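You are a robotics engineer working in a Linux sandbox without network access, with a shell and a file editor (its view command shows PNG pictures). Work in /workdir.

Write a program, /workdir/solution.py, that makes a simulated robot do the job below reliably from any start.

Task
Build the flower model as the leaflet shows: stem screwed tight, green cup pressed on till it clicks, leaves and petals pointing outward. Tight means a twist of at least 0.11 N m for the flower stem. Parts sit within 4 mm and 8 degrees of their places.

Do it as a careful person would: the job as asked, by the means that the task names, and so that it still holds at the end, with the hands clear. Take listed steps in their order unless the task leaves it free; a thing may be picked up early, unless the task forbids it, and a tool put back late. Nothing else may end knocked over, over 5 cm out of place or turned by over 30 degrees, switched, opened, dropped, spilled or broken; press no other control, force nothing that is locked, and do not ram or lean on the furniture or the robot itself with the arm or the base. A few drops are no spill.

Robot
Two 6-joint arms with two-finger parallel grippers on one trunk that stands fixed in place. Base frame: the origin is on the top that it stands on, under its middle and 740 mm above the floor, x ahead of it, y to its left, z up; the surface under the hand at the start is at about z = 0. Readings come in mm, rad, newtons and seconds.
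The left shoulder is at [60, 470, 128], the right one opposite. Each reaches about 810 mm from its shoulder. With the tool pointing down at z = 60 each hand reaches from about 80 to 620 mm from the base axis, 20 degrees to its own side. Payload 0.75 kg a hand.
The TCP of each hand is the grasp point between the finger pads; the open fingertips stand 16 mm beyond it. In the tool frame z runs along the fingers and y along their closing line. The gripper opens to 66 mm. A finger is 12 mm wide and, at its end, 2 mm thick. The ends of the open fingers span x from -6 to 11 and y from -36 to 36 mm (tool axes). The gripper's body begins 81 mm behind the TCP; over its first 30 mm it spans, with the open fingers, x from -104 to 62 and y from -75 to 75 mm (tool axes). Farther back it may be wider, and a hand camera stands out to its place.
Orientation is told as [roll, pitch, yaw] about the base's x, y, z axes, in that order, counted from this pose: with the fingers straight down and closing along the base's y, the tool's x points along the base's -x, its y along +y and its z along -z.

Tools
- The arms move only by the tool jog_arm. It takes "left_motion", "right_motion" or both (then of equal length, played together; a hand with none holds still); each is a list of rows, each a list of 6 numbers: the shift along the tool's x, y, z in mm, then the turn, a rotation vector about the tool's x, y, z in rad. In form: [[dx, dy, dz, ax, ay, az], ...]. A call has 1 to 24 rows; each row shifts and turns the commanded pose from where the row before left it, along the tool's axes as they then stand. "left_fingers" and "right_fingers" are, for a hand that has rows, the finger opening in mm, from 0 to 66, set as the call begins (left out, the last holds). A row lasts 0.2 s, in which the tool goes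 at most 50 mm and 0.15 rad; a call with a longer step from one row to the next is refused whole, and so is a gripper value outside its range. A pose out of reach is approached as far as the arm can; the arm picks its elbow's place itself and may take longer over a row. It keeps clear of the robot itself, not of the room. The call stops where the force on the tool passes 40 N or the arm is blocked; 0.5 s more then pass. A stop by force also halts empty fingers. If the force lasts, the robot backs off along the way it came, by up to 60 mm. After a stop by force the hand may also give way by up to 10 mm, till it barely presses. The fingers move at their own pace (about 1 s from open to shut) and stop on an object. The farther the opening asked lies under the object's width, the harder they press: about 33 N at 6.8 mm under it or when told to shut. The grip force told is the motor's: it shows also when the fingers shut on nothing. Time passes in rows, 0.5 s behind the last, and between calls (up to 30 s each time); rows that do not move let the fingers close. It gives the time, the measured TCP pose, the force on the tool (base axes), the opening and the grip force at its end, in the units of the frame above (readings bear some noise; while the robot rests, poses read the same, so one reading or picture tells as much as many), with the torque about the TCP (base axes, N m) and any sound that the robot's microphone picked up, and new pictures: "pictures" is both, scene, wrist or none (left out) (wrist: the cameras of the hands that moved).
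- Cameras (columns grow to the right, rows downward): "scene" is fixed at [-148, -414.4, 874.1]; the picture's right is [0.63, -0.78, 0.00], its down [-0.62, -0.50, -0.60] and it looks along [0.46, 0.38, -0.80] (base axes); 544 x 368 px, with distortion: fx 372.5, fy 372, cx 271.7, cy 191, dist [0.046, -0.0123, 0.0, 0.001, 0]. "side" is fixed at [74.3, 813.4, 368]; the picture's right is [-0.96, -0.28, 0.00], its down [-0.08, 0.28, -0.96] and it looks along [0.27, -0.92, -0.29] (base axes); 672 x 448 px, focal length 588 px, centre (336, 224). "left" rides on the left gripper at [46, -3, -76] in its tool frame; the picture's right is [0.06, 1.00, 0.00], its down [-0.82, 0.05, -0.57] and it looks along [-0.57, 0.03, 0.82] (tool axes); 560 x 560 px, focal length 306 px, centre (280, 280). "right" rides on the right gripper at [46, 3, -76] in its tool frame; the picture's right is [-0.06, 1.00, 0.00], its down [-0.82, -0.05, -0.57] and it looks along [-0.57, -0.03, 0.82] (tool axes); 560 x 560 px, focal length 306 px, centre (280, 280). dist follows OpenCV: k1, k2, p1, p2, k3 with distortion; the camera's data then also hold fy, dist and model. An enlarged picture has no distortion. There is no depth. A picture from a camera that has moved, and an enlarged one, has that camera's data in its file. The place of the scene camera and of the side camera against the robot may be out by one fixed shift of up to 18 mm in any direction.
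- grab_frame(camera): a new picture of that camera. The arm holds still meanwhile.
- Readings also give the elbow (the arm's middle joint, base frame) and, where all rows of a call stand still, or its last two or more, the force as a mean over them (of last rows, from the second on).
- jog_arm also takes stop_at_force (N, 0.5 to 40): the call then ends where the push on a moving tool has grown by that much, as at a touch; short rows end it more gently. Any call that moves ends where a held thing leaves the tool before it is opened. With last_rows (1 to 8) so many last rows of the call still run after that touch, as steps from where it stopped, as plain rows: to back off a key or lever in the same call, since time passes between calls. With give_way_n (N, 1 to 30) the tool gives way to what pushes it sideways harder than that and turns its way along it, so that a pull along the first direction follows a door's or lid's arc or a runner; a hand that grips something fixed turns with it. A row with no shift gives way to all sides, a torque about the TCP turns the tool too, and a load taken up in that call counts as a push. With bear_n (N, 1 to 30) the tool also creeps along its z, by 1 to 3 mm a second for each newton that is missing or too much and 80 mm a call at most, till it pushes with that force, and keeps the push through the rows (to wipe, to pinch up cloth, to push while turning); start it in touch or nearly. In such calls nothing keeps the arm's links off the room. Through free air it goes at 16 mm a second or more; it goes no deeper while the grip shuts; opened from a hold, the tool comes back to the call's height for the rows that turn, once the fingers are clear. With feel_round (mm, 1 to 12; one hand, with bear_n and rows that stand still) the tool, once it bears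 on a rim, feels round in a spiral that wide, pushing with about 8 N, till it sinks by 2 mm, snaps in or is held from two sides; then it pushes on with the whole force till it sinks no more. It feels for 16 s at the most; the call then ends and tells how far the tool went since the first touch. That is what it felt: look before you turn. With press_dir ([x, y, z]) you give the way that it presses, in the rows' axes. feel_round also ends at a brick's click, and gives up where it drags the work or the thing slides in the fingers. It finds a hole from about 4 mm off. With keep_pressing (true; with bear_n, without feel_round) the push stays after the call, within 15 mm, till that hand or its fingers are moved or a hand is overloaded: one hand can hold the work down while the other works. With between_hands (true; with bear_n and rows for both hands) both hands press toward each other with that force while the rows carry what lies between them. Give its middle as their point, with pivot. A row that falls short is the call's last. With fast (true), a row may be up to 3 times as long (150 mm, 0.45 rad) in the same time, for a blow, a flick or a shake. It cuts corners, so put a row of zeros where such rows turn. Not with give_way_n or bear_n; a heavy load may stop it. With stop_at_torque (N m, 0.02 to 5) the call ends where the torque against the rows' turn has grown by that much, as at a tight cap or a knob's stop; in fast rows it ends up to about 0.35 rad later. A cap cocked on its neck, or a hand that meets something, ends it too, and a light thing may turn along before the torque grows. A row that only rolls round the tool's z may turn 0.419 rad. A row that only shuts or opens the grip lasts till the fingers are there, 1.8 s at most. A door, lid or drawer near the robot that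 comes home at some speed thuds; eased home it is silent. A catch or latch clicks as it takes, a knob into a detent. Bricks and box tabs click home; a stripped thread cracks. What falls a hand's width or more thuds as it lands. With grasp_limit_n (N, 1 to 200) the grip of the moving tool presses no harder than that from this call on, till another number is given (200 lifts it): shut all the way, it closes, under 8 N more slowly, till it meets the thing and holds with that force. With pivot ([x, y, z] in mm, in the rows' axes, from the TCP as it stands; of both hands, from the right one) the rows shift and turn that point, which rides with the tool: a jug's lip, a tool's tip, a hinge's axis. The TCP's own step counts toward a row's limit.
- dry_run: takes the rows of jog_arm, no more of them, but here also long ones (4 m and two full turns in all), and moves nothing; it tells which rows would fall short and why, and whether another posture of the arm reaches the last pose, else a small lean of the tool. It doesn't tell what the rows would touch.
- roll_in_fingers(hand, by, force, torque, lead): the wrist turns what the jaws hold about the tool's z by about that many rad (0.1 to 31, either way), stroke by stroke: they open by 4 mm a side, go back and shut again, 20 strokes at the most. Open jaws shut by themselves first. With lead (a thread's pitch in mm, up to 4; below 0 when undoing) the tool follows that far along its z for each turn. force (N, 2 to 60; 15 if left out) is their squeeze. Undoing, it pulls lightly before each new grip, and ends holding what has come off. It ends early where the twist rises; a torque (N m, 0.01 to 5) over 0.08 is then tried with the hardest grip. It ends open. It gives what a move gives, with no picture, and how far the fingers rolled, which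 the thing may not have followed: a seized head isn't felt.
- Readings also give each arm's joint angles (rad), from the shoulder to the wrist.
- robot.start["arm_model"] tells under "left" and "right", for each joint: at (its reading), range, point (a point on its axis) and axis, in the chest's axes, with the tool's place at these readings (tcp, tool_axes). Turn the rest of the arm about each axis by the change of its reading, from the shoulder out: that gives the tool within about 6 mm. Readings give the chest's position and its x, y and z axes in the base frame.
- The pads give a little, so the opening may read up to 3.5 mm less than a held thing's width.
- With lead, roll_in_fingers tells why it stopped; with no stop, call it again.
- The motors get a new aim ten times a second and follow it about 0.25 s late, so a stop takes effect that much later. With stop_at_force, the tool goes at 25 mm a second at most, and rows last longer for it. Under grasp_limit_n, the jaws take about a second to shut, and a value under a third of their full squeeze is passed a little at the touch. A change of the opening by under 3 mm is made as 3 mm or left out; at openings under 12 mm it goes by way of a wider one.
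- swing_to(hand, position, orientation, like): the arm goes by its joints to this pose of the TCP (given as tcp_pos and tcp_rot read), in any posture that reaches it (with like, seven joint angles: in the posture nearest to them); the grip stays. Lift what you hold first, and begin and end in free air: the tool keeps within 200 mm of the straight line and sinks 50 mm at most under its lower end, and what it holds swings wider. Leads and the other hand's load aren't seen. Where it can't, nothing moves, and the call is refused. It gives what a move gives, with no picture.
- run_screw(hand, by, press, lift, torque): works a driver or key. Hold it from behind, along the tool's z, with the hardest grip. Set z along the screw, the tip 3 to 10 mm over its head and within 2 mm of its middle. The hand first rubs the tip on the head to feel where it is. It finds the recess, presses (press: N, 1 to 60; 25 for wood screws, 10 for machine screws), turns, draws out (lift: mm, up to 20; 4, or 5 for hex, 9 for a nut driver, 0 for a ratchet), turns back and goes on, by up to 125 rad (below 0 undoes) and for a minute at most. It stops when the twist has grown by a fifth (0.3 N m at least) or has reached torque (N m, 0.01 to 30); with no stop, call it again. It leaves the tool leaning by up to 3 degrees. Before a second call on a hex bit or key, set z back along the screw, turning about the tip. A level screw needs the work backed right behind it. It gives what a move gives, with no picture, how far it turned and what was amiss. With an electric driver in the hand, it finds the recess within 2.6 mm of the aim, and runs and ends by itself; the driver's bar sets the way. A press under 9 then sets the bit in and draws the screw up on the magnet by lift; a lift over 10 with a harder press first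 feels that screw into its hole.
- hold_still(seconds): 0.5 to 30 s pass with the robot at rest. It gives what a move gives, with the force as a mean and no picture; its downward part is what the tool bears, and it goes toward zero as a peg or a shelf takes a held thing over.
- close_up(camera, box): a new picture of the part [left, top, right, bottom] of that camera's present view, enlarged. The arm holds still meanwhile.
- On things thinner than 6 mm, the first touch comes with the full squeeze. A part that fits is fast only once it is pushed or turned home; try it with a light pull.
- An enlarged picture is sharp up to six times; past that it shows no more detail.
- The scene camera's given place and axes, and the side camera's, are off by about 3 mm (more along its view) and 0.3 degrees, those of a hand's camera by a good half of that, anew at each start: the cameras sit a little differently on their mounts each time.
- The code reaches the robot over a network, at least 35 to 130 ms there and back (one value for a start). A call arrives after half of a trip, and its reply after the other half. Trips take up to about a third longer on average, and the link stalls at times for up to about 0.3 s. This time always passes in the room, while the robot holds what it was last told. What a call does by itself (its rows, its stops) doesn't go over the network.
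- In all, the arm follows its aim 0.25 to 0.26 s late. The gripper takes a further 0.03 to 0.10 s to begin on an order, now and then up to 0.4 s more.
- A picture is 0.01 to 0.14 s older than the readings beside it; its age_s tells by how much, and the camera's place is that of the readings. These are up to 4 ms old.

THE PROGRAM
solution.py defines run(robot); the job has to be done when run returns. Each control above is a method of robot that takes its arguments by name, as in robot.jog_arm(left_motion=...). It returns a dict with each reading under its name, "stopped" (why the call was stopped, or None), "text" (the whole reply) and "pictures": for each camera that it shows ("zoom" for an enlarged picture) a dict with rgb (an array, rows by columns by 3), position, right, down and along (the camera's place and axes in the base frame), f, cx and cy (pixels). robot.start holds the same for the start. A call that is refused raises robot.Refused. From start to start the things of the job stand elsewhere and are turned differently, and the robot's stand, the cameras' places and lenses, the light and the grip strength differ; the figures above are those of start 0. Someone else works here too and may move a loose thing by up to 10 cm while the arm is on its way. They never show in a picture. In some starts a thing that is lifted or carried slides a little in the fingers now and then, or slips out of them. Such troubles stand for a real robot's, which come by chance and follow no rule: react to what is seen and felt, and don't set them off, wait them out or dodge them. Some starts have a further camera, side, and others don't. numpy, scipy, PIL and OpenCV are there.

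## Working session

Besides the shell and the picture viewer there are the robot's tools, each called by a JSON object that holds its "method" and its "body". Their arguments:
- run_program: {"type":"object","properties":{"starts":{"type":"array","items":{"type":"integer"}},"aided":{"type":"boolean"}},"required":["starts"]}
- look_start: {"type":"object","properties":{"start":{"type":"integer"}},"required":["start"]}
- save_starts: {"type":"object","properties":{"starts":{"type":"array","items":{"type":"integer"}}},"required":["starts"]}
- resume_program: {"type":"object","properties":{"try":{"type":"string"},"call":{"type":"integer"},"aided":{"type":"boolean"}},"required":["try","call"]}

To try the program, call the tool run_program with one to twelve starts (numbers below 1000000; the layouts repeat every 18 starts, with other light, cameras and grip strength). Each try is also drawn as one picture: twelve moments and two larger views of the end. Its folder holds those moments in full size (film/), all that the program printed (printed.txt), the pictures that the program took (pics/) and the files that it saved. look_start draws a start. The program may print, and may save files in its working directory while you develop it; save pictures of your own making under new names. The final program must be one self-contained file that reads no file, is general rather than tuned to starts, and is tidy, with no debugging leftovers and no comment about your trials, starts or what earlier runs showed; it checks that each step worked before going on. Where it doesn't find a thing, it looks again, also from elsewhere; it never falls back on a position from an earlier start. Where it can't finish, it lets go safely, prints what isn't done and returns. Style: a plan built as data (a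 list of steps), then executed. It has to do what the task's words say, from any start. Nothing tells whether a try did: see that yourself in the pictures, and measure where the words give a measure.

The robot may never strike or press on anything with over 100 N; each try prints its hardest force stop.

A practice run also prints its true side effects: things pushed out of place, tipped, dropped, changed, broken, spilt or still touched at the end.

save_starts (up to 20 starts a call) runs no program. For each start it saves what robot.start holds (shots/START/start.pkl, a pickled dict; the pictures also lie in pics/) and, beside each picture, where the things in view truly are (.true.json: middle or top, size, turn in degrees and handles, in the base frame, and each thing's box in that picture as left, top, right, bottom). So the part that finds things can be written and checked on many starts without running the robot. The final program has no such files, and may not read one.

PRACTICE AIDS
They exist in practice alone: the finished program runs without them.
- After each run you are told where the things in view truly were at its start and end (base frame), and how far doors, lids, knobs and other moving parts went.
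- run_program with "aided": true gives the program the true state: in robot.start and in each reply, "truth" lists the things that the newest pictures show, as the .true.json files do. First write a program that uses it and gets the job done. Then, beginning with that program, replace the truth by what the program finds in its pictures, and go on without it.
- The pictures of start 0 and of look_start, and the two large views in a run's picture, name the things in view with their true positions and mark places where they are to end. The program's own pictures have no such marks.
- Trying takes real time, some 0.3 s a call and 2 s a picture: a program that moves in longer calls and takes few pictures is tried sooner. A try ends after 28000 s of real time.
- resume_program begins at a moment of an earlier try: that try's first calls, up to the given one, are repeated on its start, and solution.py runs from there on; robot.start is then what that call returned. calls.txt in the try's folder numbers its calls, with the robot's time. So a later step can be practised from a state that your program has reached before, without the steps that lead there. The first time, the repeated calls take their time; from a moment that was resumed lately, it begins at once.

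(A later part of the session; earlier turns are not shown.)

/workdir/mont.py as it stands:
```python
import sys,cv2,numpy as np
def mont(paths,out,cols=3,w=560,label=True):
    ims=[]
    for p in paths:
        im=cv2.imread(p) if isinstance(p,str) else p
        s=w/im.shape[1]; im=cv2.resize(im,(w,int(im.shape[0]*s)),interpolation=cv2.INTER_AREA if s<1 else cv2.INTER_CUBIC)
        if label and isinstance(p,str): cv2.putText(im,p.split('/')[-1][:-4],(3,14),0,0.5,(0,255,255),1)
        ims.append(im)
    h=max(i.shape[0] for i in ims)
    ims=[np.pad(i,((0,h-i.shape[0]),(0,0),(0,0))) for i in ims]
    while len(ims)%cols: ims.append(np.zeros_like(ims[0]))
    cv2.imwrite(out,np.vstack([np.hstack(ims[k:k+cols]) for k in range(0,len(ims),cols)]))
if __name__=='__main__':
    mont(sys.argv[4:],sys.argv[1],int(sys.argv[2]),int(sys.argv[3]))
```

```bash
cd /workdir; cat src/c_parts.py
```

```text
# ----------------------------------------------------------------------------
# The kit. A part's origin is where it sits on its seat; z is up, x is along a blade.
# ----------------------------------------------------------------------------
def slot_mark(T):
    return moved(T, decal(oblong(3.3, 7.3, 0.02), "hole"))


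def base_shapes():
    body = lathe([(65, -BASE_THICK), (65.7, -3), (65.1, -0.8), (63.5, 0)], "slate", n=48)
    stud = lathe([(3.9, 0), (3.9, 11), (3.1, 12)], "steel")
    label = moved(shift(47, 0, 0), decal(oblong(6.05, 26.05, 0.1), "label"))
    return Shape(body, stud, label, *map(slot_mark, LEAF_SEATS)), Shape(label)


def tray_shape():
    holders = [(x, y, 17, 12) for x, y in ((-85, 356), (0, 356), (85, 356), (-45, 236), (45, 236), (50, -265.5),
                                           (115, -265.5))] + [(-28, -291, 14, 14), (-93, -250, 11, 100.5)]
    return Shape(decal(oblong(*TRAY_HALF, 0), "felt"),
                 loft([oblong(*(TRAY_HALF + 5), z) for z in (-TRAY_TOP, -0.1)], "blank"),
                 *(moved(shift(x, y, 0), loft([oblong(hx, hy, z) for z in (0, 15)], "wood"))
                   for x, y, hx, hy in holders))


def cup_shape():
    fifth = ((63.0, 0), (62.55, 18), (75.8, 34.3), (76.5, 36), (75.8, 37.7), (62.55, 54))
    rim = np.array([rot(Z * (72 * k + a) * DEG) @ X * r for k in range(5) for r, a in fifth])
    return Shape(loft([rim - 15 * Z, rim], "green side", ("green side", "green")),
                 lathe([(14, -CUP_FOOT), (14, -15)], "blank"),
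                 lathe([(14, 0), (14, BOSS)], "blank", ("blank", "lime"), 24),
                 decal(circle(5.3, BOSS + 0.02), "hole"), *map(slot_mark, PETAL_SEATS),
                 *(moved(T, decal(circle(3.3, 0.02, 16), "hole")) for T in STAMEN_SEATS))


def bladed_shapes(stations, cupping, block_paint, blade_paint):
    """A block with a tab and a blade. Stations are x, z and half width."""
    block = loft([oblong(4 + r, 7 + r, z, r) for r, z in ((0.5, 0.1), (1.5, 0.7), (2, 2), (2, 17), (1.5, 18.3),
                                                          (0.5, 18.9))], block_paint)
    across = np.linspace(-1, 1, 7)
    tops = [np.c_[np.full(7, x), w * across, z + cupping * (w * across) ** 2] for x, z, w in stations]
    blade = loft([np.vstack([top - 2.65 * Z, top[::-1]]) for top in tops], blade_paint)
    tab = loft([oblong(2.7, 6.65, z) for z in (-14, 0.5)], block_paint)
    bare = Shape(block, blade)
    return Shape(block, blade, tab), bare, bare


def turned_shapes(profile, paints, *firsts):
    """A round part: whole, and from each of these points of its profile on."""
    return [Shape(lathe(profile[k:], paints[k:])) for k in (0, *firsts)]


def finger_shape(gap):
    pieces = []
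    for side in (1, -1):
        rings = []
        for z, back, front, inner, outer in ((-62, -29.7, 23.2, 7.9, 39.5), (16, -1.4, 8.45, -0.05, 2.15)):
            low, high = sorted((side * (gap / 2 + inner), side * (gap / 2 + outer)))
            rings.append([[front, high, z], [back, high, z], [back, low, z], [front, low, z]])
        pieces.append(loft(rings, "finger", ("blank", "finger")))
        pieces.append(moved(shift(14, side * (gap / 2 + 42), 0),
                            loft([oblong(14, 30, z) for z in (-66, -47)], "blank")))
    return Shape(*pieces)


def grip(z, yaw=0.0, lean=0.0, x=0.0):
    """The tool's pose in a part's frame, with the middle of the fingertips at (x, 0, z). Angles are degrees."""
    return tool_pose([x, 0, z], yaw * DEG, lean * DEG) @ shift(-TIPS)


def blade_grips(outward):
    """On the block's sides, the camera behind the block or over the blade, the hand leaning toward the blade."""
    return [Grip(grip(5 + 0.15 * max(out - 10, 0), yaw, out if yaw else -out, -0.1 * max(out - 5, 0)), 14.0,
                 0.6 * bool(yaw) + (out / 30) ** 2) for yaw in (0, 180) for out in outward]


def round_grips(z, width, leans, cost=0.0, yaws=(0,)):
    return [Grip(grip(z, yaw, lean), width, cost + (lean / 35) ** 2 + 0.3 * (lean < 0))
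            for lean in leans for yaw in yaws]


class Kind:
    """bare: the shape without what a seat hides. patch: the piece that has the telling paint.
    depth: how far it sinks into or onto its seat. period: the turn about z after which it is the same, or 0.
    rests: roll and pitch (degrees) in which it may be found, and how high its lowest point is then."""

    def __init__(self, name, count, shapes, paint, depth, period, rests, grips=()):
        self.name, self.count, self.paint, self.depth, self.period = name, count, paint, depth, period
        self.shape, self.bare, self.patch = shapes
        self.rests, self.grips = rests, grips
        self.spins = [turn(Z, a * DEG) for a in range(0, 360, period or 15)]
        self.cloud = self.shape.cloud(5.0)


Grip = namedtuple("Grip", "tool width cost")
TIPS = np.array([3.5, 0, 16])
TRAY_HALF = np.array([149.5, 375])
TRAY_TOP, BASE_THICK, STEM_SHOULDER, CUP_FOOT, BOSS = 8.0, 24.0, 105.0, 36.5, 14.5
LEAF_SEATS = [turn(Z, a * DEG) @ shift(40, 0, 0) for a in (70, -70)]
PETAL_SEATS = [turn(Z, 72 * k * DEG) @ shift(51, 0, 0) for k in range(5)]
STAMEN_SEATS = [turn(Z, (72 * k + 36) * DEG) @ shift(34, 0, 0) for k in range(5)]

TRAY = Kind("tray", 1, [tray_shape()] * 3, "felt", 0, 360, ())
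BOARD = Kind("leaflet", 1, [Shape(moved(turn(Y, -60 * DEG) @ shift(153, 0, 0), decal(oblong(153, 212, 0), "paper")))] * 3,
             "paper", 0, 360, ())
BASE = Kind("base", 1, [base_shapes()[k] for k in (0, 0, 1)], "label", 0, 360, [(0, 0, 0)])
CUP = Kind("cup", 1, [cup_shape()] * 3, "green", 12, 72, [(0, 0, 0), (0, 22, 0)],
           round_grips(1.5, 28, (0, 10, 20, 30), yaws=range(0, 72, 12)))
STEM = Kind("stem", 1, turned_shapes([(13, 0), (13, 21), (9.5, 41.5), (9, STEM_SHOULDER), (5, STEM_SHOULDER + 0.01),
                                      (5, 116), (4, 117)], ["green"] * 6, 0, 0), "green", 12, 0,
            [(0, 0, 0), (0, 92, 0)], round_grips(65, 18.5, (0, 15, 30, 45, 55)))
LEAF = Kind("leaf", 2, bladed_shapes(
    [(5.4, 13.2, 8.2), (12.5, 18.2, 10.4), (19.6, 23.0, 14.1), (27.6, 28.0, 18.4), (36.4, 33.2, 21.7),
     (45.3, 38.0, 22.3), (54.2, 42.2, 21.2), (63.1, 45.8, 18.8), (71.9, 49.0, 15.2), (80.8, 51.8, 10.3),
     (87.9, 53.8, 5.5), (94.1, 55.3, 0.8)], 0.0055, "green", "green"), "green", 14, 360,
    [(0, 3, 1), (0, 36, 0), (45, 30, 0), (-45, 30, 0), (180, -24, 0), (84, -15, 0), (-84, -15, 0)],
    blade_grips((3, 8, 14, 20, 25)))
PETAL = Kind("petal", 5, bladed_shapes(
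    [(5.5, 13.0, 7.8), (13.5, 16.7, 10.5), (21.6, 20.0, 15.0), (29.6, 23.1, 20.1), (37.6, 25.9, 24.9),
     (45.7, 28.4, 28.7), (53.7, 30.7, 30.8), (61.8, 32.9, 30.8), (68.2, 34.5, 28.9), (73.8, 35.8, 25.6),
     (78.7, 36.8, 21.0), (82.7, 37.6, 14.7), (85.1, 38.1, 7.8), (85.9, 38.3, 2.3)], 0.0075, "magenta", "pink"),
    "pink", 14, 360,
    [(0, 3, 1), (0, 28, 0), (40, 22, 0), (-40, 22, 0), (180, -18, 0), (84, -20, 0), (-84, -20, 0)],
    blade_grips((-40, -30, -20, -10, 0, 10, 18)))
PISTIL = Kind("pistil", 1, turned_shapes(
    [(4, -14), (5, -13), (5, 0), (9, 0.01), (12.5, 5), (13, 14), (9, 23), (4, 29), (4, 48), (8, 52), (8, 61),
     (4, 64)], ["lime"] * 11, 3, 0), "lime", 14, 0, [(0, 0, 0), (0, 96, 0)],
    round_grips(7, 26, (0, 15, 30, 40, 50, 58, -15, -30, -40, -50)))
STAMEN = Kind("stamen", 5, turned_shapes(
    [(2, -11), (3, -10), (3, 0), (5.5, 0.01), (5.5, 2.5), (3, 2.51), (3, 36.3), (7, 40.9), (7, 55.3), (3.3, 59.7)],
    ["cream"] * 6 + ["yellow"] * 3, 3, 6), "yellow", 11, 0, [(0, 0, 1), (0, 89, 0)],
    round_grips(44, 14, (0, 10, 20, 30, 40, 50, -15, -30, -45)))
```

```bash
cd /workdir; cat src/d_vision.py
```

```text
# ----------------------------------------------------------------------------
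# Vision: a shape's pose is found by drawing its outline onto the edges in a picture.
# ----------------------------------------------------------------------------
def hue_chroma(rgb):
    r, g, b = rgb[..., 0], rgb[..., 1], rgb[..., 2]
    level = (r + g + b) / 3 + 8
    u, v = (r - g) / level, ((r + g) / 2 - b) / level
    return np.arctan2(v, u) / DEG, np.hypot(u, v)


PAINT_TABLE = np.array([p or (0, 999, -1, 9, np.nan) for p in PAINTS.values()], float)


def likeness(hue, chroma, paint):
    """0..1: how well colours agree with a paint (an index, or an array of them)."""
    centre, width, least, most = (PAINT_TABLE[paint, k] for k in range(4))
    return (ramp(width - np.abs(wrap(hue - centre, 360)), -7, 7)
            * ramp(chroma - least, -0.05, 0.05) * ramp(most - chroma, -0.08, 0.08))


class Picture:
    """A picture without distortion. Its eye is the camera's pose in the frame that fits work in."""

    def __init__(self, data, eye, gains=(1, 1, 1), screens=()):
        self.rgb = np.asarray(data["rgb"], np.float32) * np.asarray(gains, np.float32)
        self.f, self.centre = data["f"], np.array([data["cx"], data["cy"]])
        self.size = np.array(self.rgb.shape[1::-1])
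        self.eye, self.screens = eye, list(screens)
        self.blurred, self.colours = {}, None

    def project(self, points):
        """Pixels of points that are given in the camera's frame."""
        return self.centre + self.f * points[..., :2] / np.maximum(points[..., 2:], 1.0)

    def pixels(self, points):
        return self.project(put(inv(self.eye), points))

    def rays(self, uv):
        uv = (np.asarray(uv, float) - self.centre) / self.f
        return np.concatenate([uv, np.ones_like(uv[..., :1])], -1) @ self.eye[:3, :3].T

    def on_level(self, uv, z):
        ray = self.rays(uv)
        return self.eye[:3, 3] + ray * (z - self.eye[2, 3]) / np.minimum(ray[..., 2:], -1e-3)

    def inside(self, uv, margin=0):
        return np.all((uv > margin) & (uv < self.size - margin), axis=-1)

    def sample(self, uv, blur=0.8):
        if blur not in self.blurred:
            self.blurred[blur] = cv2.GaussianBlur(self.rgb, (0, 0), blur)
        uv = (uv - 0.5).astype(np.float32)
        return cv2.remap(self.blurred[blur], uv[..., 0], uv[..., 1], cv2.INTER_LINEAR,
                         borderMode=cv2.BORDER_REPLICATE)

    def mask(self, paint):
        if self.colours is None:
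            self.colours = hue_chroma(cv2.GaussianBlur(self.rgb, (0, 0), 1.0))
        return likeness(*self.colours, PAINT[paint]) > 0.5

    def triangles(self, shape, T):
        """Pixels, depths and paints of the faces that the camera sees from the front."""
        T = inv(self.eye) @ T
        points = put(T, shape.points)
        keep = shape.facing(T) & (points[shape.faces, 2].min(1) > 4)
        faces = shape.faces[keep]
        return self.project(points)[faces], points[faces, 2], shape.paint[keep]

    def cover(self, placed):
        """The pixels that these (shape, pose) pairs cover."""
        return filled([corners for item in placed for corners in self.triangles(*item)[0]], self.rgb.shape[:2])


def filled(triangles, size):
    canvas = np.zeros(size, np.uint8)
    for corners in np.clip((np.array(triangles) - 0.5) * 16, -1e6, 1e6).astype(np.int32):
        cv2.fillConvexPoly(canvas, corners, 1, shift=4)
    return canvas > 0


def grown(mask, by):
    side = 2 * max(int(round(by)), 1) + 1
    return cv2.dilate(mask.astype(np.uint8), cv2.getStructuringElement(cv2.MORPH_ELLIPSE, (side, side))) > 0


def surface_at(uv, triangles):
    """Depth and paint of the nearest face at each pixel."""
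    corners, depths, paints = triangles
    low, high = corners.min(1), corners.max(1)
    near = np.nonzero(np.all((high > uv.min(0)) & (low < uv.max(0)), axis=1))[0]
    low, high = low[near], high[near]
    i, j = np.nonzero((uv[:, :1] >= low[:, 0]) & (uv[:, :1] <= high[:, 0])
                      & (uv[:, 1:] >= low[:, 1]) & (uv[:, 1:] <= high[:, 1]))
    j = near[j]
    d = corners[j] - uv[i, None]
    share = np.roll(d[..., 0], -1, 1) * np.roll(d[..., 1], -2, 1) - np.roll(d[..., 1], -1, 1) * np.roll(d[..., 0], -2, 1)
    hit = np.all(share <= 0, axis=1) & (share.sum(1) < -1e-9)
    i, j, share = i[hit], j[hit], share[hit]
    z = share.sum(1) / (share / depths[j]).sum(1)
    order = np.argsort(-z)
    depth, paint = np.full(len(uv), np.inf), np.zeros(len(uv), int)
    depth[i[order]], paint[i[order]] = z[order], paints[j[order]]
    return depth, paint


def joined(triangle_sets):
    return [np.concatenate(column) for column in zip(*triangle_sets)]


Outline = namedtuple("Outline", "ends share points uv normals inner outer")


def outline(picture, shape, T, screen, count):
    """About count points on the shape's visible outline, with the paints on both sides."""
    local = inv(picture.eye) @ T
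    points = put(local, shape.points)
    edges = shape.outline_edges(local)
    edges = edges[points[edges, 2].min(1) > 10]
    ends = picture.project(points)[edges]
    keep = np.all((ends.max(1) > 0) & (ends.min(1) < picture.size), axis=1)
    edges, ends = edges[keep], ends[keep]
    length = np.linalg.norm(ends[:, 1] - ends[:, 0], axis=1) + 1e-9
    if length.sum() < 20:
        return None
    total = np.cumsum(length)
    spacing = max(total[-1] / (2 * count), 2.0)
    at = np.arange(spacing / 2, total[-1], spacing)
    k = np.searchsorted(total, at)
    edges, share = edges[k], (1 - (total[k] - at) / length[k])[:, None]
    along = (ends[k, 1] - ends[k, 0]) / length[k, None]
    normals = np.c_[-along[:, 1], along[:, 0]]
    spots = points[edges[:, 0]] * (1 - share) + points[edges[:, 1]] * share
    uv = picture.project(spots)
    own = picture.triangles(shape, T)
    depth, paint = surface_at(np.vstack([uv - normals, uv + normals]), own)
    inner, outer = np.split(paint, 2)
    keep = (picture.inside(uv, 4) & (depth[len(uv):] > spots[:, 2] * (1 - 3 / picture.f) - 1.5)
            & (inner != outer) & (inner != PAINT["air"]) & (inner != PAINT["blank"]))
    if screen:
        margin = 0.012 * picture.f
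        probes = np.vstack([uv, uv + margin * normals, uv - margin * normals])
        keep &= surface_at(probes, screen)[0].reshape(3, -1).min(0) > spots[:, 2] - 1.0
    if keep.sum() < 6:
        return None
    spots = shape.points[edges[:, 0]] * (1 - share) + shape.points[edges[:, 1]] * share
    return Outline(*(column[keep] for column in (edges, share, spots, uv, normals, inner, outer)))


def find_edges(picture, line, reach):
    """For each outline point: how far along its normal the matching edge lies, and how well it matches."""
    stride = 1 if reach <= 12 else 2 if reach <= 26 else 4
    half = int(reach / stride) + 4
    offsets = np.arange(-half, half + 1) * float(stride)
    uv = line.uv[:, None] + offsets[:, None] * line.normals[:, None]
    side = line.normals[:, None, ::-1] * [1.2 * stride, -1.2 * stride]
    rgb = sum(picture.sample(uv + k * side, 0.7 * stride) for k in (-1, 0, 1)) / 3
    inner, outer = (rgb[:, :-6] + rgb[:, 1:-5]) / 2, (rgb[:, 5:-1] + rgb[:, 6:]) / 2
    slope = np.linalg.norm(rgb[:, 4:-2] - rgb[:, 2:-4], axis=2)
    light_in, light_out = inner.mean(2) + 10, outer.mean(2) + 10
    contrast = 2 * np.linalg.norm(inner - outer, axis=2) / (light_in + light_out)
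    p_in, p_out = line.inner[:, None], line.outer[:, None]
    c_in, c_out = hue_chroma(inner), hue_chroma(outer)
    brighter = np.log(light_in / light_out)
    order = np.nan_to_num(np.sign(PAINT_TABLE[p_in, 4] - PAINT_TABLE[p_out, 4]))
    grey = PAINT_TABLE[p_in, 1] > 180
    alike = np.abs(PAINT_TABLE[p_in, 0] - PAINT_TABLE[p_out, 0]) < 45
    unknown = np.isnan(PAINT_TABLE[p_out, 4])
    beyond = np.where(unknown, 1 - 0.7 * likeness(*c_out, p_in), likeness(*c_out, p_out))
    order = np.where(unknown, np.where(grey, np.sign(PAINT_TABLE[p_in, 4] - 4), 0),
                     np.where(grey | alike | (p_out == PAINT["hole"]), order, 0))
    match = (likeness(*c_in, p_in) * beyond * contrast / (contrast + 0.25) * ramp(contrast, 0.05, 0.12)
             * np.where(order == 0, 1, ramp(order * brighter, -0.02, 0.1)))
    before, here, after = slope[:, :-2], slope[:, 1:-1], slope[:, 2:]
    offsets, match = offsets[4:-4], match[:, 1:-1] * (here >= before) * (here > after)
    match *= picture.inside(uv[:, 4:-4], 2)
    best = np.argmax(match * (1 - 0.6 * (offsets / (reach + stride)) ** 2) ** 2, axis=1)
    row = np.arange(len(best))
    before, here, after = before[row, best], here[row, best], after[row, best]
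    fine = 0.5 * (before - after) / np.minimum(before - 2 * here + after, -1e-6)
    return offsets[best] + stride * np.clip(fine, -1, 1), match[row, best]


def edge_rows(picture, T, points, normals):
    """Pixels of shape points, and how they move along the normals with a small step of the pose."""
    local = inv(picture.eye) @ T
    spots = put(local, points)
    depth = spots[:, 2:]
    pull = picture.f / depth * np.c_[normals, -np.sum(normals * spots[:, :2], 1) / depth[:, 0]] @ local[:3, :3]
    return picture.project(spots), np.c_[pull, np.cross(points, pull)]


# score: the share of the visible outline that lies on a matching edge; seen: its number of points
Fit = namedtuple("Fit", "pose score seen information")


def belief(T, shifts, turns, frame=None, about=(0, 0, 0)):
    """Information matrix for steps of T: spreads along and about a frame's axes at a point of the shape."""
    R = (T if frame is None else frame)[:3, :3].T @ T[:3, :3]
    lever = np.cross(np.eye(3), np.asarray(about, float)).T
    A = np.block([[R, R @ lever], [np.zeros((3, 3)), R]])
    A /= np.r_[np.broadcast_to(shifts, 3), np.broadcast_to(turns, 3)][:, None]
    return A.T @ A


def fit(pictures, shape, T, reach=6.0, prior=None, others=(), count=160, finest=0.0, expected=None):
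    """Refine pose T, which may be out by reach mm. prior says how firmly the expected pose is believed."""
    expected = T if expected is None else expected
    prior = belief(T, 40, 0.6, about=shape.middle) if prior is None else prior
    screens = [joined([p.triangles(*o) for o in around]) if around else None
               for p in pictures for around in [p.screens + list(others)]]
    result, last_rounds = Fit(T, 0.0, 0, prior), 2
    while last_rounds:
        found, least = [], True
        for picture, screen in zip(pictures, screens):
            line = outline(picture, shape, T, screen, count)
            if line is None:
                continue
            scale = picture.f / np.median(put(inv(picture.eye) @ T, line.points)[:, 2])
            floor = max(3.0, 0.7 * scale, finest * scale)
            least &= reach * scale <= floor
            span = min(max(reach * scale, floor), 70)
            offset, match = find_edges(picture, line, span)
            found.append((picture, line, line.uv + offset[:, None] * line.normals, match, span, floor))
        if not found:
            return Fit(T, 0.0, 0, prior)
        for tight in (0.6, 0.4, 0.3):
            H, g, good, seen = prior.copy(), prior @ gap_between(T, expected), 0.0, 0
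            for picture, line, target, match, span, floor in found:
                uv, J = edge_rows(picture, T, line.points, line.normals)
                miss = np.sum((target - uv) * line.normals, axis=1)
                weight = ramp(match, 0.05, 0.45) / (1 + (miss / (tight * span)) ** 2) ** 2
                weight *= min(1.0, 40 / len(miss)) / (0.2 * span) ** 2
                H, g = H + J.T @ (J * weight[:, None]), g + J.T @ (weight * miss)
                good += np.sum(ramp(match, 0.05, 0.2) * ramp(np.abs(miss), 0.8 * floor, 0.4 * floor))
                seen += len(miss)
            T = T @ step_of(np.linalg.solve(H, g))
        result = Fit(T, good / seen, seen, H)
        reach *= 0.62
        last_rounds -= least
    return result
```

```bash
cd /workdir; cat src/e_arm.py src/f_find.py
```

```text
# ----------------------------------------------------------------------------
# Arms. Joints: waist, shoulder, elbow, forearm roll, wrist pitch, wrist roll.
# ----------------------------------------------------------------------------
LOWEST = np.array([-2.9, -1.5, 0.38, -2.6, 0.25, -2.9])
HIGHEST = np.array([2.9, 1.38, 2.8, 2.6, 2.15, 2.9])
STIFFNESS = np.array([300, 300, 300, 30, 30, 10]) * 1000.0


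def about_y(angle):
    c, s = math.cos(angle), math.sin(angle)
    return np.array([[c, 0, s], [0, 1, 0], [-s, 0, c]])


def about_z(angle):
    c, s = math.cos(angle), math.sin(angle)
    return np.array([[c, -s, 0], [s, c, 0], [0, 0, 1]])


def loads(q):
    """Rough gravity moments on shoulder, elbow and wrist."""
    return np.array([math.sin(q[1]) + 0.83 * math.sin(q[1] + q[2]), math.sin(q[1] + q[2]),
                     math.sin(q[1] + q[2] + q[4])])


def lags(q):
    """How far each joint's command has to lead it when it moves down, and when it moves up."""
    shoulder, _, wrist = loads(q)
    return (np.array([-0.18, -1.38 * shoulder, -0.78, -0.21, -0.32 - 0.25 * wrist, -0.22]) * DEG,
            np.array([0.18, 0.35 - 0.52 * shoulder, 0.11, 0.21, 0.16 - 0.25 * wrist, 0.22]) * DEG)


class Arm:
    """Poses are those of the true tool. errors holds what has been learnt about the readings."""

    def __init__(self, robot, side):
        self.robot, self.side = robot, side
        model = robot.start["arm_model"][side]
        points = np.array(model["point"])
        self.shoulder = points[1] + robot.start["chest position"]
        self.links = norm(points[3] - points[1]), norm(points[5] - points[3]), norm(model["tcp"] - points[5])
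        self.errors = np.zeros(9)
        self.read(robot.start)
        self.aim = self.q + np.mean(lags(self.q), axis=0)
        eye = robot.start["pictures"][side]
        self.mount = inv(self.frames(self.q)[2]) @ eye_of(eye)
        self.gains, self.held, self.push = np.ones(3), None, 0.0

    def read(self, reply):
        R = Rotation.from_euler("xyz", reply[self.side + "_tcp_rot"]).as_matrix() @ DOWN
        self.q = self.joints(pose(R, reply[self.side + "_tcp_pos"]))
        self.gap, self.reply = reply[self.side + "_finger_gap"], reply

    def frames(self, q):
        """Elbow, wrist and tool for these joint angles."""
        waist = about_z(q[0])
        forearm = waist @ about_y(q[1] + q[2])
        elbow = self.shoulder + self.links[0] * (waist @ about_y(q[1]))[:, 2]
        wrist = elbow + self.links[1] * forearm[:, 2]
        R = forearm @ about_z(q[3]) @ about_y(q[4]) @ about_z(q[5])
        return elbow, wrist, pose(R, wrist + self.links[2] * R[:, 2])

    def joints(self, T):
        upper, fore, hand = self.links
        wrist = T[:3, 3] - hand * T[:3, 2] - self.shoulder
        out, span = math.hypot(*wrist[:2]), norm(wrist)
        bend = math.acos(max(-1, min(1, (span ** 2 - upper ** 2 - fore ** 2) / (2 * upper * fore))))
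        lift = math.atan2(out, wrist[2]) - math.atan2(fore * math.sin(bend), upper + fore * math.cos(bend))
        R = (about_z(heading(wrist)) @ about_y(lift + bend)).T @ T[:3, :3]
        return np.array([heading(wrist), lift, bend, math.atan2(R[1, 2], R[0, 2]),
                         math.acos(max(-1, min(1, R[2, 2]))), math.atan2(R[2, 1], -R[2, 0])])

    def deviation(self, q, errors):
        off = errors[:6].copy()
        off[[1, 2, 4]] += errors[6:] * loads(q)
        return off

    def tool(self, q, errors=None):
        return self.frames(q + self.deviation(q, self.errors if errors is None else errors))[2]

    @property
    def pose(self):
        return self.tool(self.q)

    @property
    def eye(self):
        return self.pose @ self.mount

    def solve(self, T):
        """The readings at which the tool truly is at T."""
        q = self.joints(T)
        return q - self.deviation(q - self.deviation(q, self.errors), self.errors)

    def room(self, q):
        """How far (rad) these joint angles keep from their limits."""
        return min(np.min(q - LOWEST), np.min(HIGHEST - q))

    def call(self, control, **arguments):
        reply = getattr(self.robot, control)(**arguments)
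        self.read(reply)
        return reply

    def rows(self, aims):
        """Pairs of a joint command and the row that leads to it."""
        rows = []
        for last, aim in zip([self.aim] + aims, aims):
            pieces, excess = 1, 2
            while excess > 1:
                steps = np.linspace(last, aim, pieces + 1)
                tools = [self.frames(q)[2] for q in steps]
                gaps = [gap_between(A, B) for A, B in zip(tools, tools[1:])]
                excess = max(np.abs(aim - last).max() / pieces / 0.2,
                             *(max(norm(gap[:3]) / 48, norm(gap[3:]) / 0.145) for gap in gaps))
                pieces = math.ceil(pieces * excess)
            rows += zip(steps[1:], (gap.tolist() for gap in gaps))
        return rows

    def jog(self, rows, fingers=None, **options):
        if fingers is not None:
            options[self.side + "_fingers"] = float(np.clip(fingers, 0, 66))
        return self.call("jog_arm", **{self.side + "_motion": rows}, **options)

    def bend(self, force, at):
        """How far the joints' commands have to lead for a point of the tool to push with this force."""
        spot = lambda q: put(self.frames(q)[2], at)
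        return np.array([spot(self.q + d) - spot(self.q) for d in np.eye(6) * 1e-4]) @ force / 1e-4 / STIFFNESS

    def follow(self, path, fingers=None, free=True, push=0.0, **options):
        """Go through these readings, leading each joint by its lag. Tells whether nothing stopped the arm."""
        anchor, aim, way, aims = self.q, self.aim - self.push, np.zeros(6), []
        for k, q in enumerate(path):
            moving = np.abs(q - anchor) > 0.05 * DEG
            way, anchor = np.where(moving, np.sign(q - anchor), way), np.where(moving, q, anchor)
            down, up = lags(q)
            aim = np.where(way == 0, aim, anchor + np.where(way > 0, up, down))
            aims.append(aim + self.push + (push - self.push) * min(1, (k + 1) / min(len(path), 3)))
        rows, self.push = self.rows(aims), push
        for k in range(0, len(rows), 24):
            reply = self.jog([row for _, row in rows[k:k + 24]], fingers, **options)
            self.aim, fingers = rows[k:k + 24][-1][0], None
            if reply["stopped"]:
                self.aim, self.push = self.q, 0.0
                return False
        if free and not np.any(push):
            down, up = lags(self.q)
            likely = np.where(way == 0, np.clip(self.aim, self.q + down, self.q + up),
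                              self.q + np.where(way > 0, up, down))
            self.aim = self.aim + 0.7 * (likely - self.aim)
        return True

    def line(self, A, B, step=20.0):
        gap = gap_between(A, B)
        count = int(max(norm(gap[:3]), 330 * norm(gap[3:])) / step) + 1
        return [self.solve(blend(A, B, k / count)) for k in range(1, count + 1)]

    def move(self, T, step=20.0, **options):
        return self.follow(self.line(self.pose, T, step), **options)

    def settle(self, T, within=1.0, tries=3):
        for _ in range(tries):
            gap = gap_between(self.pose, T)
            if norm(gap[:3]) < within and norm(gap[3:]) < within * 0.8 * DEG:
                break
            self.move(T)

    def fingers(self, gap, **options):
        return self.jog([[0] * 6], gap, **options)

    def picture(self, data):
        screens = [(finger_shape(self.gap), self.pose)]
        return Picture(data, self.eye, self.gains, screens)

    def look(self, points=None, margin=12.0):
        """A picture by the hand's camera; enlarged round these points, if any are given."""
        if points is None:
            return self.picture(self.robot.grab_frame(camera=self.side)["pictures"][self.side])
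        lens = self.robot.start["pictures"][self.side]
        size = lens["rgb"].shape[0]
        local = put(inv(self.eye), np.reshape(points, (-1, 3)))
        depth = np.maximum(local[:, 2:], 20)
        uv = np.clip([lens["cx"], lens["cy"]] + lens["f"] * local[:, :2] / depth, 0, size)
        side = int(np.clip(np.ptp(uv, axis=0).max() + 2 * margin * lens["f"] / np.median(depth), size / 6, size))
        left, top = np.clip((uv.min(0) + uv.max(0) - side) / 2, 0, size - side).astype(int).tolist()
        reply = self.robot.close_up(camera=self.side, box=[left, top, left + side, top + side])
        return self.picture(reply["pictures"]["zoom"])

    def learn_camera(self, data):
        """The grey fingers show the camera's colour cast, and where it sits against them."""
        picture, T = self.picture(data), self.pose
        pixels = picture.rgb[~grown(~picture.cover(picture.screens), 12)]
        low, high = np.percentile(pixels.mean(1), [25, 70])
        grey = pixels[(pixels.mean(1) >= low) & (pixels.mean(1) <= high)].mean(0)
        self.gains = self.gains * np.clip(grey.mean() / grey * [0.985, 0.99, 1.025], 0.8, 1.25)
        picture = Picture(data, self.eye, self.gains)
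        found = fit([picture], finger_shape(self.gap), T, 5, belief(T, 1.8, 0.15 * DEG, about=self.mount[:3, 3]))
        if found.score > 0.3:
            self.mount = inv(found.pose) @ self.eye


def eye_of(data):
    U, _, V = np.linalg.svd(np.array([data["right"], data["down"], data["along"]]).T)
    return pose(U @ V, data["position"])


class Bearings:
    """A Kalman filter over both arms' reading errors and the poses of the base and the cup."""

    def __init__(self, arms):
        self.arms, self.marks = arms, {}
        self.spread = np.diag(np.r_[np.tile([1.2] * 6 + [0.5] * 3, 2) * DEG, np.ones(12)] ** 2)

    def block(self, kind):
        return slice(18, 24) if kind is BASE else slice(24, 30)

    def loosen(self, thing, shifts, turns):
        """The thing may have moved by about this much."""
        k = self.block(thing.kind)
        self.spread[k, k] += np.diag(np.r_[shifts, turns] ** 2)

    def mark(self, thing, shifts, turns):
        k = self.block(thing.kind)
        self.marks[thing.kind.name] = thing
        self.spread[k], self.spread[:, k] = 0, 0
        self.loosen(thing, shifts, turns)

    def sight(self, arm, thing, found):
        seen = inv(arm.eye) @ found.pose
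        H, first = np.zeros((6, 30)), 9 * self.arms.index(arm)
        H[:, self.block(thing.kind)] = np.eye(6)
        for k, nudge in enumerate(np.eye(9) * 1e-4):
            H[:, first + k] = -gap_between(found.pose, arm.tool(arm.q, arm.errors + nudge) @ arm.mount @ seen) / 1e-4
        noise = (np.linalg.inv(found.information)
                 + np.linalg.inv(belief(found.pose, 0.35, 0.12 * DEG, about=(inv(seen))[:3, 3])))
        miss = gap_between(thing.pose, found.pose)
        weight = np.linalg.inv(H @ self.spread @ H.T + noise)
        gain = self.spread @ H.T @ weight
        change = gain @ miss
        self.spread = self.spread - gain @ H @ self.spread
        self.spread = (self.spread + self.spread.T) / 2
        for k, each in enumerate(self.arms):
            each.errors = each.errors + change[9 * k:9 * k + 9]
        for mark in self.marks.values():
            mark.pose = mark.pose @ step_of(change[self.block(mark.kind)])
        return miss @ weight @ miss


# ----------------------------------------------------------------------------
# Finding things: blobs of a paint are matched with silhouettes, and the best matches are fitted.
# ----------------------------------------------------------------------------
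def resting_poses(kind, floor):
    """Poses over the origin, each with a flag that tells whether the thing stands upright in it."""
    for roll, pitch, height in kind.rests:
        upright = roll == 0 and pitch < 10
        period = kind.period if upright else 360
        for yaw in np.arange(0, period or 1, 15 if period != 72 else 9):
            T = turn(Z, yaw * DEG) @ turn(Y, pitch * DEG) @ turn(X, roll * DEG)
            yield shift(0, 0, floor + height - put(T, kind.shape.points)[:, 2].min()) @ T, upright


def matches(picture, evidence, centre, area, kind, floor):
    """Poses in which the kind's patch would explain the blob at centre, with a score for each."""
    depth = put(inv(picture.eye), picture.on_level(centre, floor + 25))[2]
    zoom = min(30 / kind.patch.radius, 1.5) * depth / picture.f
    side, border = 80, 25
    corner = centre - (side / 2 + border) / zoom
    crop = cv2.warpAffine(evidence, np.c_[np.eye(2) * zoom, (0.5 - corner) * zoom - 0.5], (side + 2 * border,) * 2,
                          borderValue=0.5)
    found = []
    for T, upright in resting_poses(kind, floor):
        middle = put(T, kind.patch.middle)
        start = picture.on_level(centre, middle[2])
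        inside = filled((picture.triangles(kind.patch, shift(start - middle) @ T)[0] - centre) * zoom + side / 2,
                        (side, side))
        if not 0.3 < area * zoom ** 2 / (inside.sum() + 1) < 15:
            continue
        ring = grown(inside, 4) & ~grown(inside, 1)
        template = (inside / max(inside.sum(), 1) - 0.6 * ring / max(ring.sum(), 1)).astype(np.float32)
        _, score, _, place = cv2.minMaxLoc(cv2.matchTemplate(crop, template, cv2.TM_CCORR))
        spot = picture.on_level(centre + (np.array(place) - border) / zoom, middle[2])
        found.append((score + 0.03 * upright, kind, shift(spot - middle) @ T, upright))
    return found


def identify(picture, candidates, others, sure):
    """The best fit among these matches, as a kind and a fit."""
    best, tried = None, []
    candidates = sorted(candidates, key=lambda match: -match[0])
    for score, kind, T, upright in candidates:
        if score < max(0.42, candidates[0][0] - 0.22) or len(tried) == 14 or best and best[1].score > 0.85:
            break
        if any(kind is other and norm(gap_between(T, U)[3:]) < 20 * DEG for other, U in tried):
            continue
        tried.append((kind, T))
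        tilt = math.hypot(0.03 if upright else 0.25, 0 if sure else 0.05)
        prior = belief(T, (12, 12, 5 if sure else 15), (tilt, tilt, 0.3), np.eye(4), kind.patch.middle)
        found = fit([picture], kind.bare if upright and kind is not PISTIL else kind.shape, T, 7, prior, others, 100)
        if found.seen >= 25 and (best is None or found.score > best[1].score):
            best = kind, found
    return best if best and best[1].score > 0.5 else None


def discover(picture, kinds, known, floor, sure=True):
    """Things of these kinds in the picture, apart from the known (shape, pose) pairs.
    floor gives the height of what lies under a point. sure: the camera's place is well known."""
    known, found = list(known), []
    for paint in dict.fromkeys(kind.paint for kind in kinds):
        painted, given_up = picture.mask(paint), np.zeros(picture.rgb.shape[:2], bool)
        painted = ~grown(~grown(painted, picture.f / 300), picture.f / 300)
        fresh = True
        while fresh:
            fresh = False
            hidden = grown(picture.cover(picture.screens + known), picture.f / 100)
            evidence = np.where(hidden, 0.5, painted).astype(np.float32)
            count, labels, stats, centres = cv2.connectedComponentsWithStats((painted & ~hidden & ~given_up).astype(np.uint8))
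            for k in 1 + np.argsort(-stats[1:, cv2.CC_STAT_AREA]):
                area, centre = stats[k, cv2.CC_STAT_AREA], centres[k] + 0.5
                place = picture.on_level(centre, 30)
                far = put(inv(picture.eye), place)[2]
                if not (-120 < place[0] < 680 and abs(place[1]) < 680 and norm(place - picture.eye[:3, 3]) < 640
                        and area * (far / picture.f) ** 2 > 60):
                    continue
                best = identify(picture, [match for kind in kinds if kind.paint == paint
                                          for match in matches(picture, evidence, centre, area, kind, floor(place))],
                                known, sure)
                if best:
                    found.append(best)
                    known.append((best[0].shape, best[1].pose))
                    fresh = len(found) < 20
                    break
                given_up |= labels == k
    return found
```

```bash
cd /workdir; cat dev/env.py dev/exp.py dev/off.py dev/t_find.py; ls dev dev/views dev/survey runs shots | head -150
```

```text
"""development harness: loads src, wraps the robot with a log, saves overlays"""
import sys,glob,pickle,os,time,json
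for _f in sorted(glob.glob('/workdir/src/[a-z]_*.py')): exec(compile(open(_f).read(),_f,'exec'))
np.set_printoptions(precision=2,suppress=True,linewidth=170)
class Logged:
    def __init__(s,robot,start=None):
        s.r=robot;s.start=start or robot.start;s.n=0;s.h='left';s.Refused=robot.Refused;s.f=open('calls.log','w')
    def __getattr__(s,name):
        def f(**kw):
            r=getattr(s.r,name)(**kw);s.n+=1
            short={k:(len(v) if 'motion' in k else v) for k,v in kw.items()}
            extra=[l for l in r['text'].split('\n') if not l.startswith(('left_','right_','chest','time','left joints','right joints'))]
            h='left' if 'left_motion' in kw or kw.get('hand')=='left' else 'right' if 'right_motion' in kw or 'hand' in kw else s.h;s.h=h
            s.f.write(f"{s.n} t={r.get('time')} {name} {short} "+(f"pos {r[h+'_tcp_pos']} F {r[h+'_ft_force']} M {r[h+'_moment']} gap {r[h+'_finger_gap']} {r[h+'_grasp_force']}" if h+'_tcp_pos' in r else '')+(f" | {' | '.join(extra)}" if name not in('close_up','grab_frame') else '')+'\n');s.f.flush()
            return r
        return f
def overlay(p,items,name=None,scale=1):
    im=cv2.resize(np.clip(p.rgb,0,255).astype(np.uint8)[...,::-1].copy(),None,fx=scale,fy=scale,interpolation=cv2.INTER_CUBIC)
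    for it in items:
        sh,T=it[:2]
        scr=joined([p.triangles(*o) for o in p.screens]) if p.screens else None
        l=outline(p,sh,T,scr,150)
        if l is None: continue
        for u in l.uv: cv2.circle(im,tuple(((u*scale-0.5)*16).astype(int)),10,it[2] if len(it)>2 else (255,255,0),-1,cv2.LINE_AA,4)
    if name: cv2.imwrite(name,im)
    return im
def show(T): return f'{T[:3,3].round(1)} {(rotvec(T)/DEG).round(1)}'
exec(open('/workdir/dev/env.py').read())
class Thing:
    def __init__(s,kind,T): s.kind,s.pose=kind,T
def travel(arm,T,z=200,**kw):
    A=arm.pose;up=lambda P:shift(0,0,max(0,z-P[2,3]))@P
    path=arm.line(A,up(A),40);qa,qb=path[-1],arm.solve(up(T))
    assert arm.room(qb)>-0.35 and arm.room(arm.solve(T))>-0.2,(qb,arm.solve(T))
    path+=[qb]+arm.line(up(T),T,25)
    return arm.follow(path,**kw)
def viewpose(arm,p,dist,yaw,lean=0,pix=(0,-0.42)):
    T=tool_pose([0,0,0],yaw,lean);C=T@arm.mount
    T[:3,3]=np.array(p)-C[:3,:3]@unit([*pix,1])*dist-C[:3,3];return T
def multi(P,S,T0,yaws=(0,),reach=10,good=0.6,spread=12,pr=None):
    best=None
    for dx in((0,0),(1,0),(-1,0),(0,1),(0,-1),(1,1),(-1,1),(1,-1),(-1,-1)):
        for a in yaws:
            T=shift(dx[0]*spread,dx[1]*spread,0)@T0@turn(Z,a*DEG)
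            r=fit([P],S,T,reach,pr(T) if pr else belief(T,15,0.08,about=S.middle))
            if best is None or r.score*min(r.seen,100)>best.score*min(best.seen,100): best=r
            if best.score>good: return best
    return best
def bearing(arm,p): return heading(np.asarray(p)-arm.shoulder)
def observe(R,arm,B,th,tag='',others=(),reach=6,bare=False):
    S=th.kind.bare if bare else th.kind.shape
    P=arm.look(put(th.pose,S.points),15);P.screens+=list(others)
    f=multi(P,S,th.pose,reach=reach,good=0.45 if th.kind is BASE else 0.6)
    overlay(P,[(S,f.pose)],f'o{R.n:03d}.png')
    m=''
    if B and f.score>0.35: m='chi %.1f'%B.sight(arm,th,f)
    elif f.score>0.35: th.pose=f.pose
    print(R.n,tag,th.kind.name,'%.2f'%f.score,f.seen,show(f.pose),m)
    return f,P
def save(name,R,*objs):
    for o in objs:
        if isinstance(o,Arm): o.robot=None
    import copyreg
    things=[o for o in objs if isinstance(o,Thing)]
    for t in things: t.kind=t.kind.name
    pickle.dump((R.n,R.start,[(type(o).__name__,{k:v for k,v in o.__dict__.items() if k not in('arms','marks')}) for o in objs]),open(f'/workdir/dev/st_{name}.pkl','wb'))
    for t in things: t.kind=globals()[t.kind.upper()]
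    for o in objs:
        if isinstance(o,Arm): o.robot=R
    print('saved',name,'at call',R.n)
def restore(name,robot):
    n,start,L=pickle.load(open(f'/workdir/dev/st_{name}.pkl','rb'));R=Logged(robot,start);R.n=n;out=[]
    for c,d in L:
        o=object.__new__(globals()[c]);o.__dict__.update(d);out.append(o)
        if c=='Arm': o.robot=R;o.push=getattr(o,'push',0.0)
        if c=='Thing': o.kind=globals()[o.kind.upper()]
    for o in out:
        if isinstance(o,Bearings): o.arms=out[:2];o.marks={t.kind.name:t for t in out if isinstance(t,Thing) and t.kind in(BASE,CUP)}
    return (R,*out)
def grip(z,yaw=0,lean=0,x=0):
    "tool in the part's frame: fingertips' middle at (x,0,z)"
    return tool_pose([x,0,z],yaw,lean)@shift(-3.5,0,-16)
def held_fit(R,arm,kind,rel,tag='',P=None,reach=4):
    T=arm.pose@rel
    if P is None: P=arm.look(put(T,kind.shape.points),8)
    f=fit([P],kind.shape,T,reach,belief(T,(3,0.7,3),np.array([2,8,2])*DEG,arm.pose,about=put(inv(rel),[3.5,0,14])))
    overlay(P,[(kind.shape,f.pose)],f'h{R.n:03d}.png')
    new=inv(arm.pose)@f.pose
    print(R.n,'held',tag,'%.2f'%f.score,f.seen,'change',show(inv(rel)@new),'sd',np.sqrt(np.diag(np.linalg.inv(f.information)))*np.r_[1,1,1,57,57,57])
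    return new
def lag(a): return ((a.aim-a.q)/DEG).round(2)
def tpose(c,yaw,tilt,mid): return shift(c)@turn(Z,yaw*DEG)@turn(Y,tilt*DEG)@shift(-np.array(mid))
def pick(R,a,th,g,gap=40,z=200,others=()):
    G=th.pose@g
    travel(a,shift(0,0,45)@G,z,fingers=gap);f,P=observe(R,a,None,th,bare=True,others=others)
    G=th.pose@g
    a.move(shift(0,0,12)@G);a.move(G,8);a.settle(G,0.8);a.fingers(0,grasp_limit_n=200)
    rel=inv(a.pose)@th.pose
    a.move(shift(0,0,40)@G,10);return held_fit(R,a,th.kind,rel,'picked')

def spiral(a,G,push,r0,r1,turns,per=8,tip=None):
    n=int(turns*per);path=[]
    for k in range(n):
        r=r0+(r1-r0)*k/(n-1);t=2*math.pi*k/per
        path.append(a.solve(shift(r*math.cos(t),r*math.sin(t),0)@G))
    return a.follow(path,push=push)
def keep(name,P,T,arm=None):
    pickle.dump(dict(rgb=np.clip(P.rgb,0,255).astype(np.uint8),f=P.f,cx=P.centre[0],cy=P.centre[1],eye=P.eye,T=T,screens=[(round(float(s.points[0,1]),2),t) for s,t in P.screens],hand=arm and (arm.pose,arm.gap)),open(f'/workdir/dev/views/{name}.pkl','wb'))
def showoff(R,a,o,kind,rel,name,spot,poses):
    side=1 if o.side=='left' else -1
    V=viewpose(o,spot,190,-side*90*DEG,60*DEG);print(o.solve(V));travel(o,V,200)
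    for k,(yaw,lean) in enumerate(poses):
        T=tool_pose([0,0,0],yaw*DEG,lean*DEG);T[:3,3]=spot-put(T@rel,kind.shape.middle)
        if a.room(a.solve(T))<0: print('skip',yaw,lean,a.solve(T));continue
        if k==0: travel(a,T,200)
        else: a.follow([a.solve(T)])
        P=o.look(put(a.pose@rel,kind.shape.points),14);keep(f'{name}{k}',P,a.pose@rel,a)
        if k<2: keep(f'{name}own{k}',a.look(),a.pose@rel,a)
exec(open('/workdir/dev/exp.py').read())
sys.path.insert(0,'/workdir')
from mont import mont
class Fake: pass
def truth(start,name):
    th={}
    for f in glob.glob(f'/workdir/shots/{start%18}/pics/*.true.json'):
        for t in json.load(open(f))['things']: th[(t['name'],tuple(t['centre']))]=t
    return [t for t in th.values() if name in t['name']]
def loadsurvey(st):
    r=Fake();r.start=pickle.load(open(f'/workdir/shots/{st%18}/start.pkl','rb'));A={s:Arm(r,s) for s in('left','right')}
    return A,pickle.load(open(f'/workdir/dev/survey/{st}.pkl','rb'))
def setview(A,v):
    a=A[v[0]];a.q,a.gap,a.mount=v[1:4];return a,a.picture(v[4])
def pic(path):
    j=json.load(open(path[:-4]+'.json'));j['rgb']=cv2.imread(path)[...,::-1].copy();p=Picture(j,eye_of(j));p.path=path;return p
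src=open('/workdir/dev/vis.py').read();exec(src[src.index('def shapefit'):src.index('def multi')])
exec(open('/workdir/dev/off.py').read())
MID={'petal':[40,0,13],'leaf':[44,0,20.5],'stamen':[0,0,24.5],'pistil':[0,0,25],'stem':[0,0,58.5],'cup':[0,0,-11],'base':[0,0,-6]}
def err(st,kind,T):
    p=put(T,MID[kind.name]);t=min(truth(st,kind.name),key=lambda t:norm(p-t['centre']))
    return f"{kind.name} d{(p-t['centre']).round(0)} tilt {math.degrees(math.acos(min(1,T[2,2]))):.0f}/{t['tilt']}"+(f" yaw {wrap(heading(T[:3,0])/DEG-t['yaw'],360):.0f}" if kind in(PETAL,LEAF) else '')
for st in map(int,sys.argv[1:]):
    A,V=loadsurvey(st);B=Bearings(list(A.values()));marks={};t0=time.time()
    for v in(V[2],V[7]): a,P=setview(A,v);a.learn_camera(v[4])
    for v in V:
        a,P=setview(A,v)
        for kind,f in discover(P,[BASE,CUP],[],lambda p:8,False):
            print('  ',st,v[0],'%.2f'%f.score,f.seen,err(st,kind,f.pose))
            if f.score<0.65: continue
            if kind not in marks:
                T=shift(*f.pose[:2,3],32 if kind is BASE else 44.5)@turn(Z,heading(f.pose[:3,0]));marks[kind]=Thing(kind,T);B.mark(marks[kind],[40,40,.3],[.003,.003,.1])
            th=marks[kind];f=f._replace(pose=f.pose@turn(Z,-round(heading((inv(th.pose)@f.pose)[:3,0])/kind.period/DEG)*kind.period*DEG))
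            B.sight(a,th,f);a,P=setview(A,v)
    print(st,[err(st,k,t.pose) for k,t in marks.items()],'%.1fs'%(time.time()-t0));t0=time.time()
    known=[(k.shape,t.pose) for k,t in marks.items()];ims=[]
    for k in(2,7,3,8,0,5,1,6,4,9):
        a,P=setview(A,V[k])
        for kind,f in discover(P,[STEM,LEAF,PETAL,PISTIL,STAMEN],known,lambda p:5):
            print('    ',k,'%.2f'%f.score,f.seen,err(st,kind,f.pose));known.append((kind.shape,f.pose))
    print('%.1fs'%(time.time()-t0),len(known))
dev:
__pycache__
cupm.py
env.py
err0.pkl
err13.pkl
err7.pkl
exp.py
k.pkl
leaf.pkl
lg.py
m_base.py
m_base2.py
m_col.py
m_cov.py
m_cup.py
m_err.py
m_err2.py
m_fing.py
m_fr.py
m_k.py
m_k2.py
m_lag.py
m_lay.py
m_leaflet.py
m_petal.py
m_rest.py
m_rest2.py
m_rests.py
m_tray.py
m_tray2.py
off.py
petal.pkl
petal2.pkl
shapes0.py
st_cal.pkl
st_leaf.pkl
st_stem.pkl
survey
t_find.py
views
vis.py
xlib.py

dev/survey:
0.pkl
1.pkl
10.pkl
12.pkl
3.pkl
7.pkl

dev/views:
leaf0.pkl
leaf1.pkl
leaf2.pkl
leaf4.pkl
leaf5.pkl
leaf6.pkl
leaf7.pkl
leafown0.pkl
leafown1.pkl

runs:
002_start0
003_start0
004_start13
004_start7
005_start0
006_start0
007_start0
007_start5
008_start0
009_start0
010_start0
011_start0
012_start0
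013_start0
014_start0
015_start0
016_start0
017_start0
018_start0
019_start0
020_start0
020_start1
020_start10
020_start12
020_start3
020_start7

shots:
0
1
10
11
12
13
14
15
16
17
2
3
4
5
6
7
8
9
```

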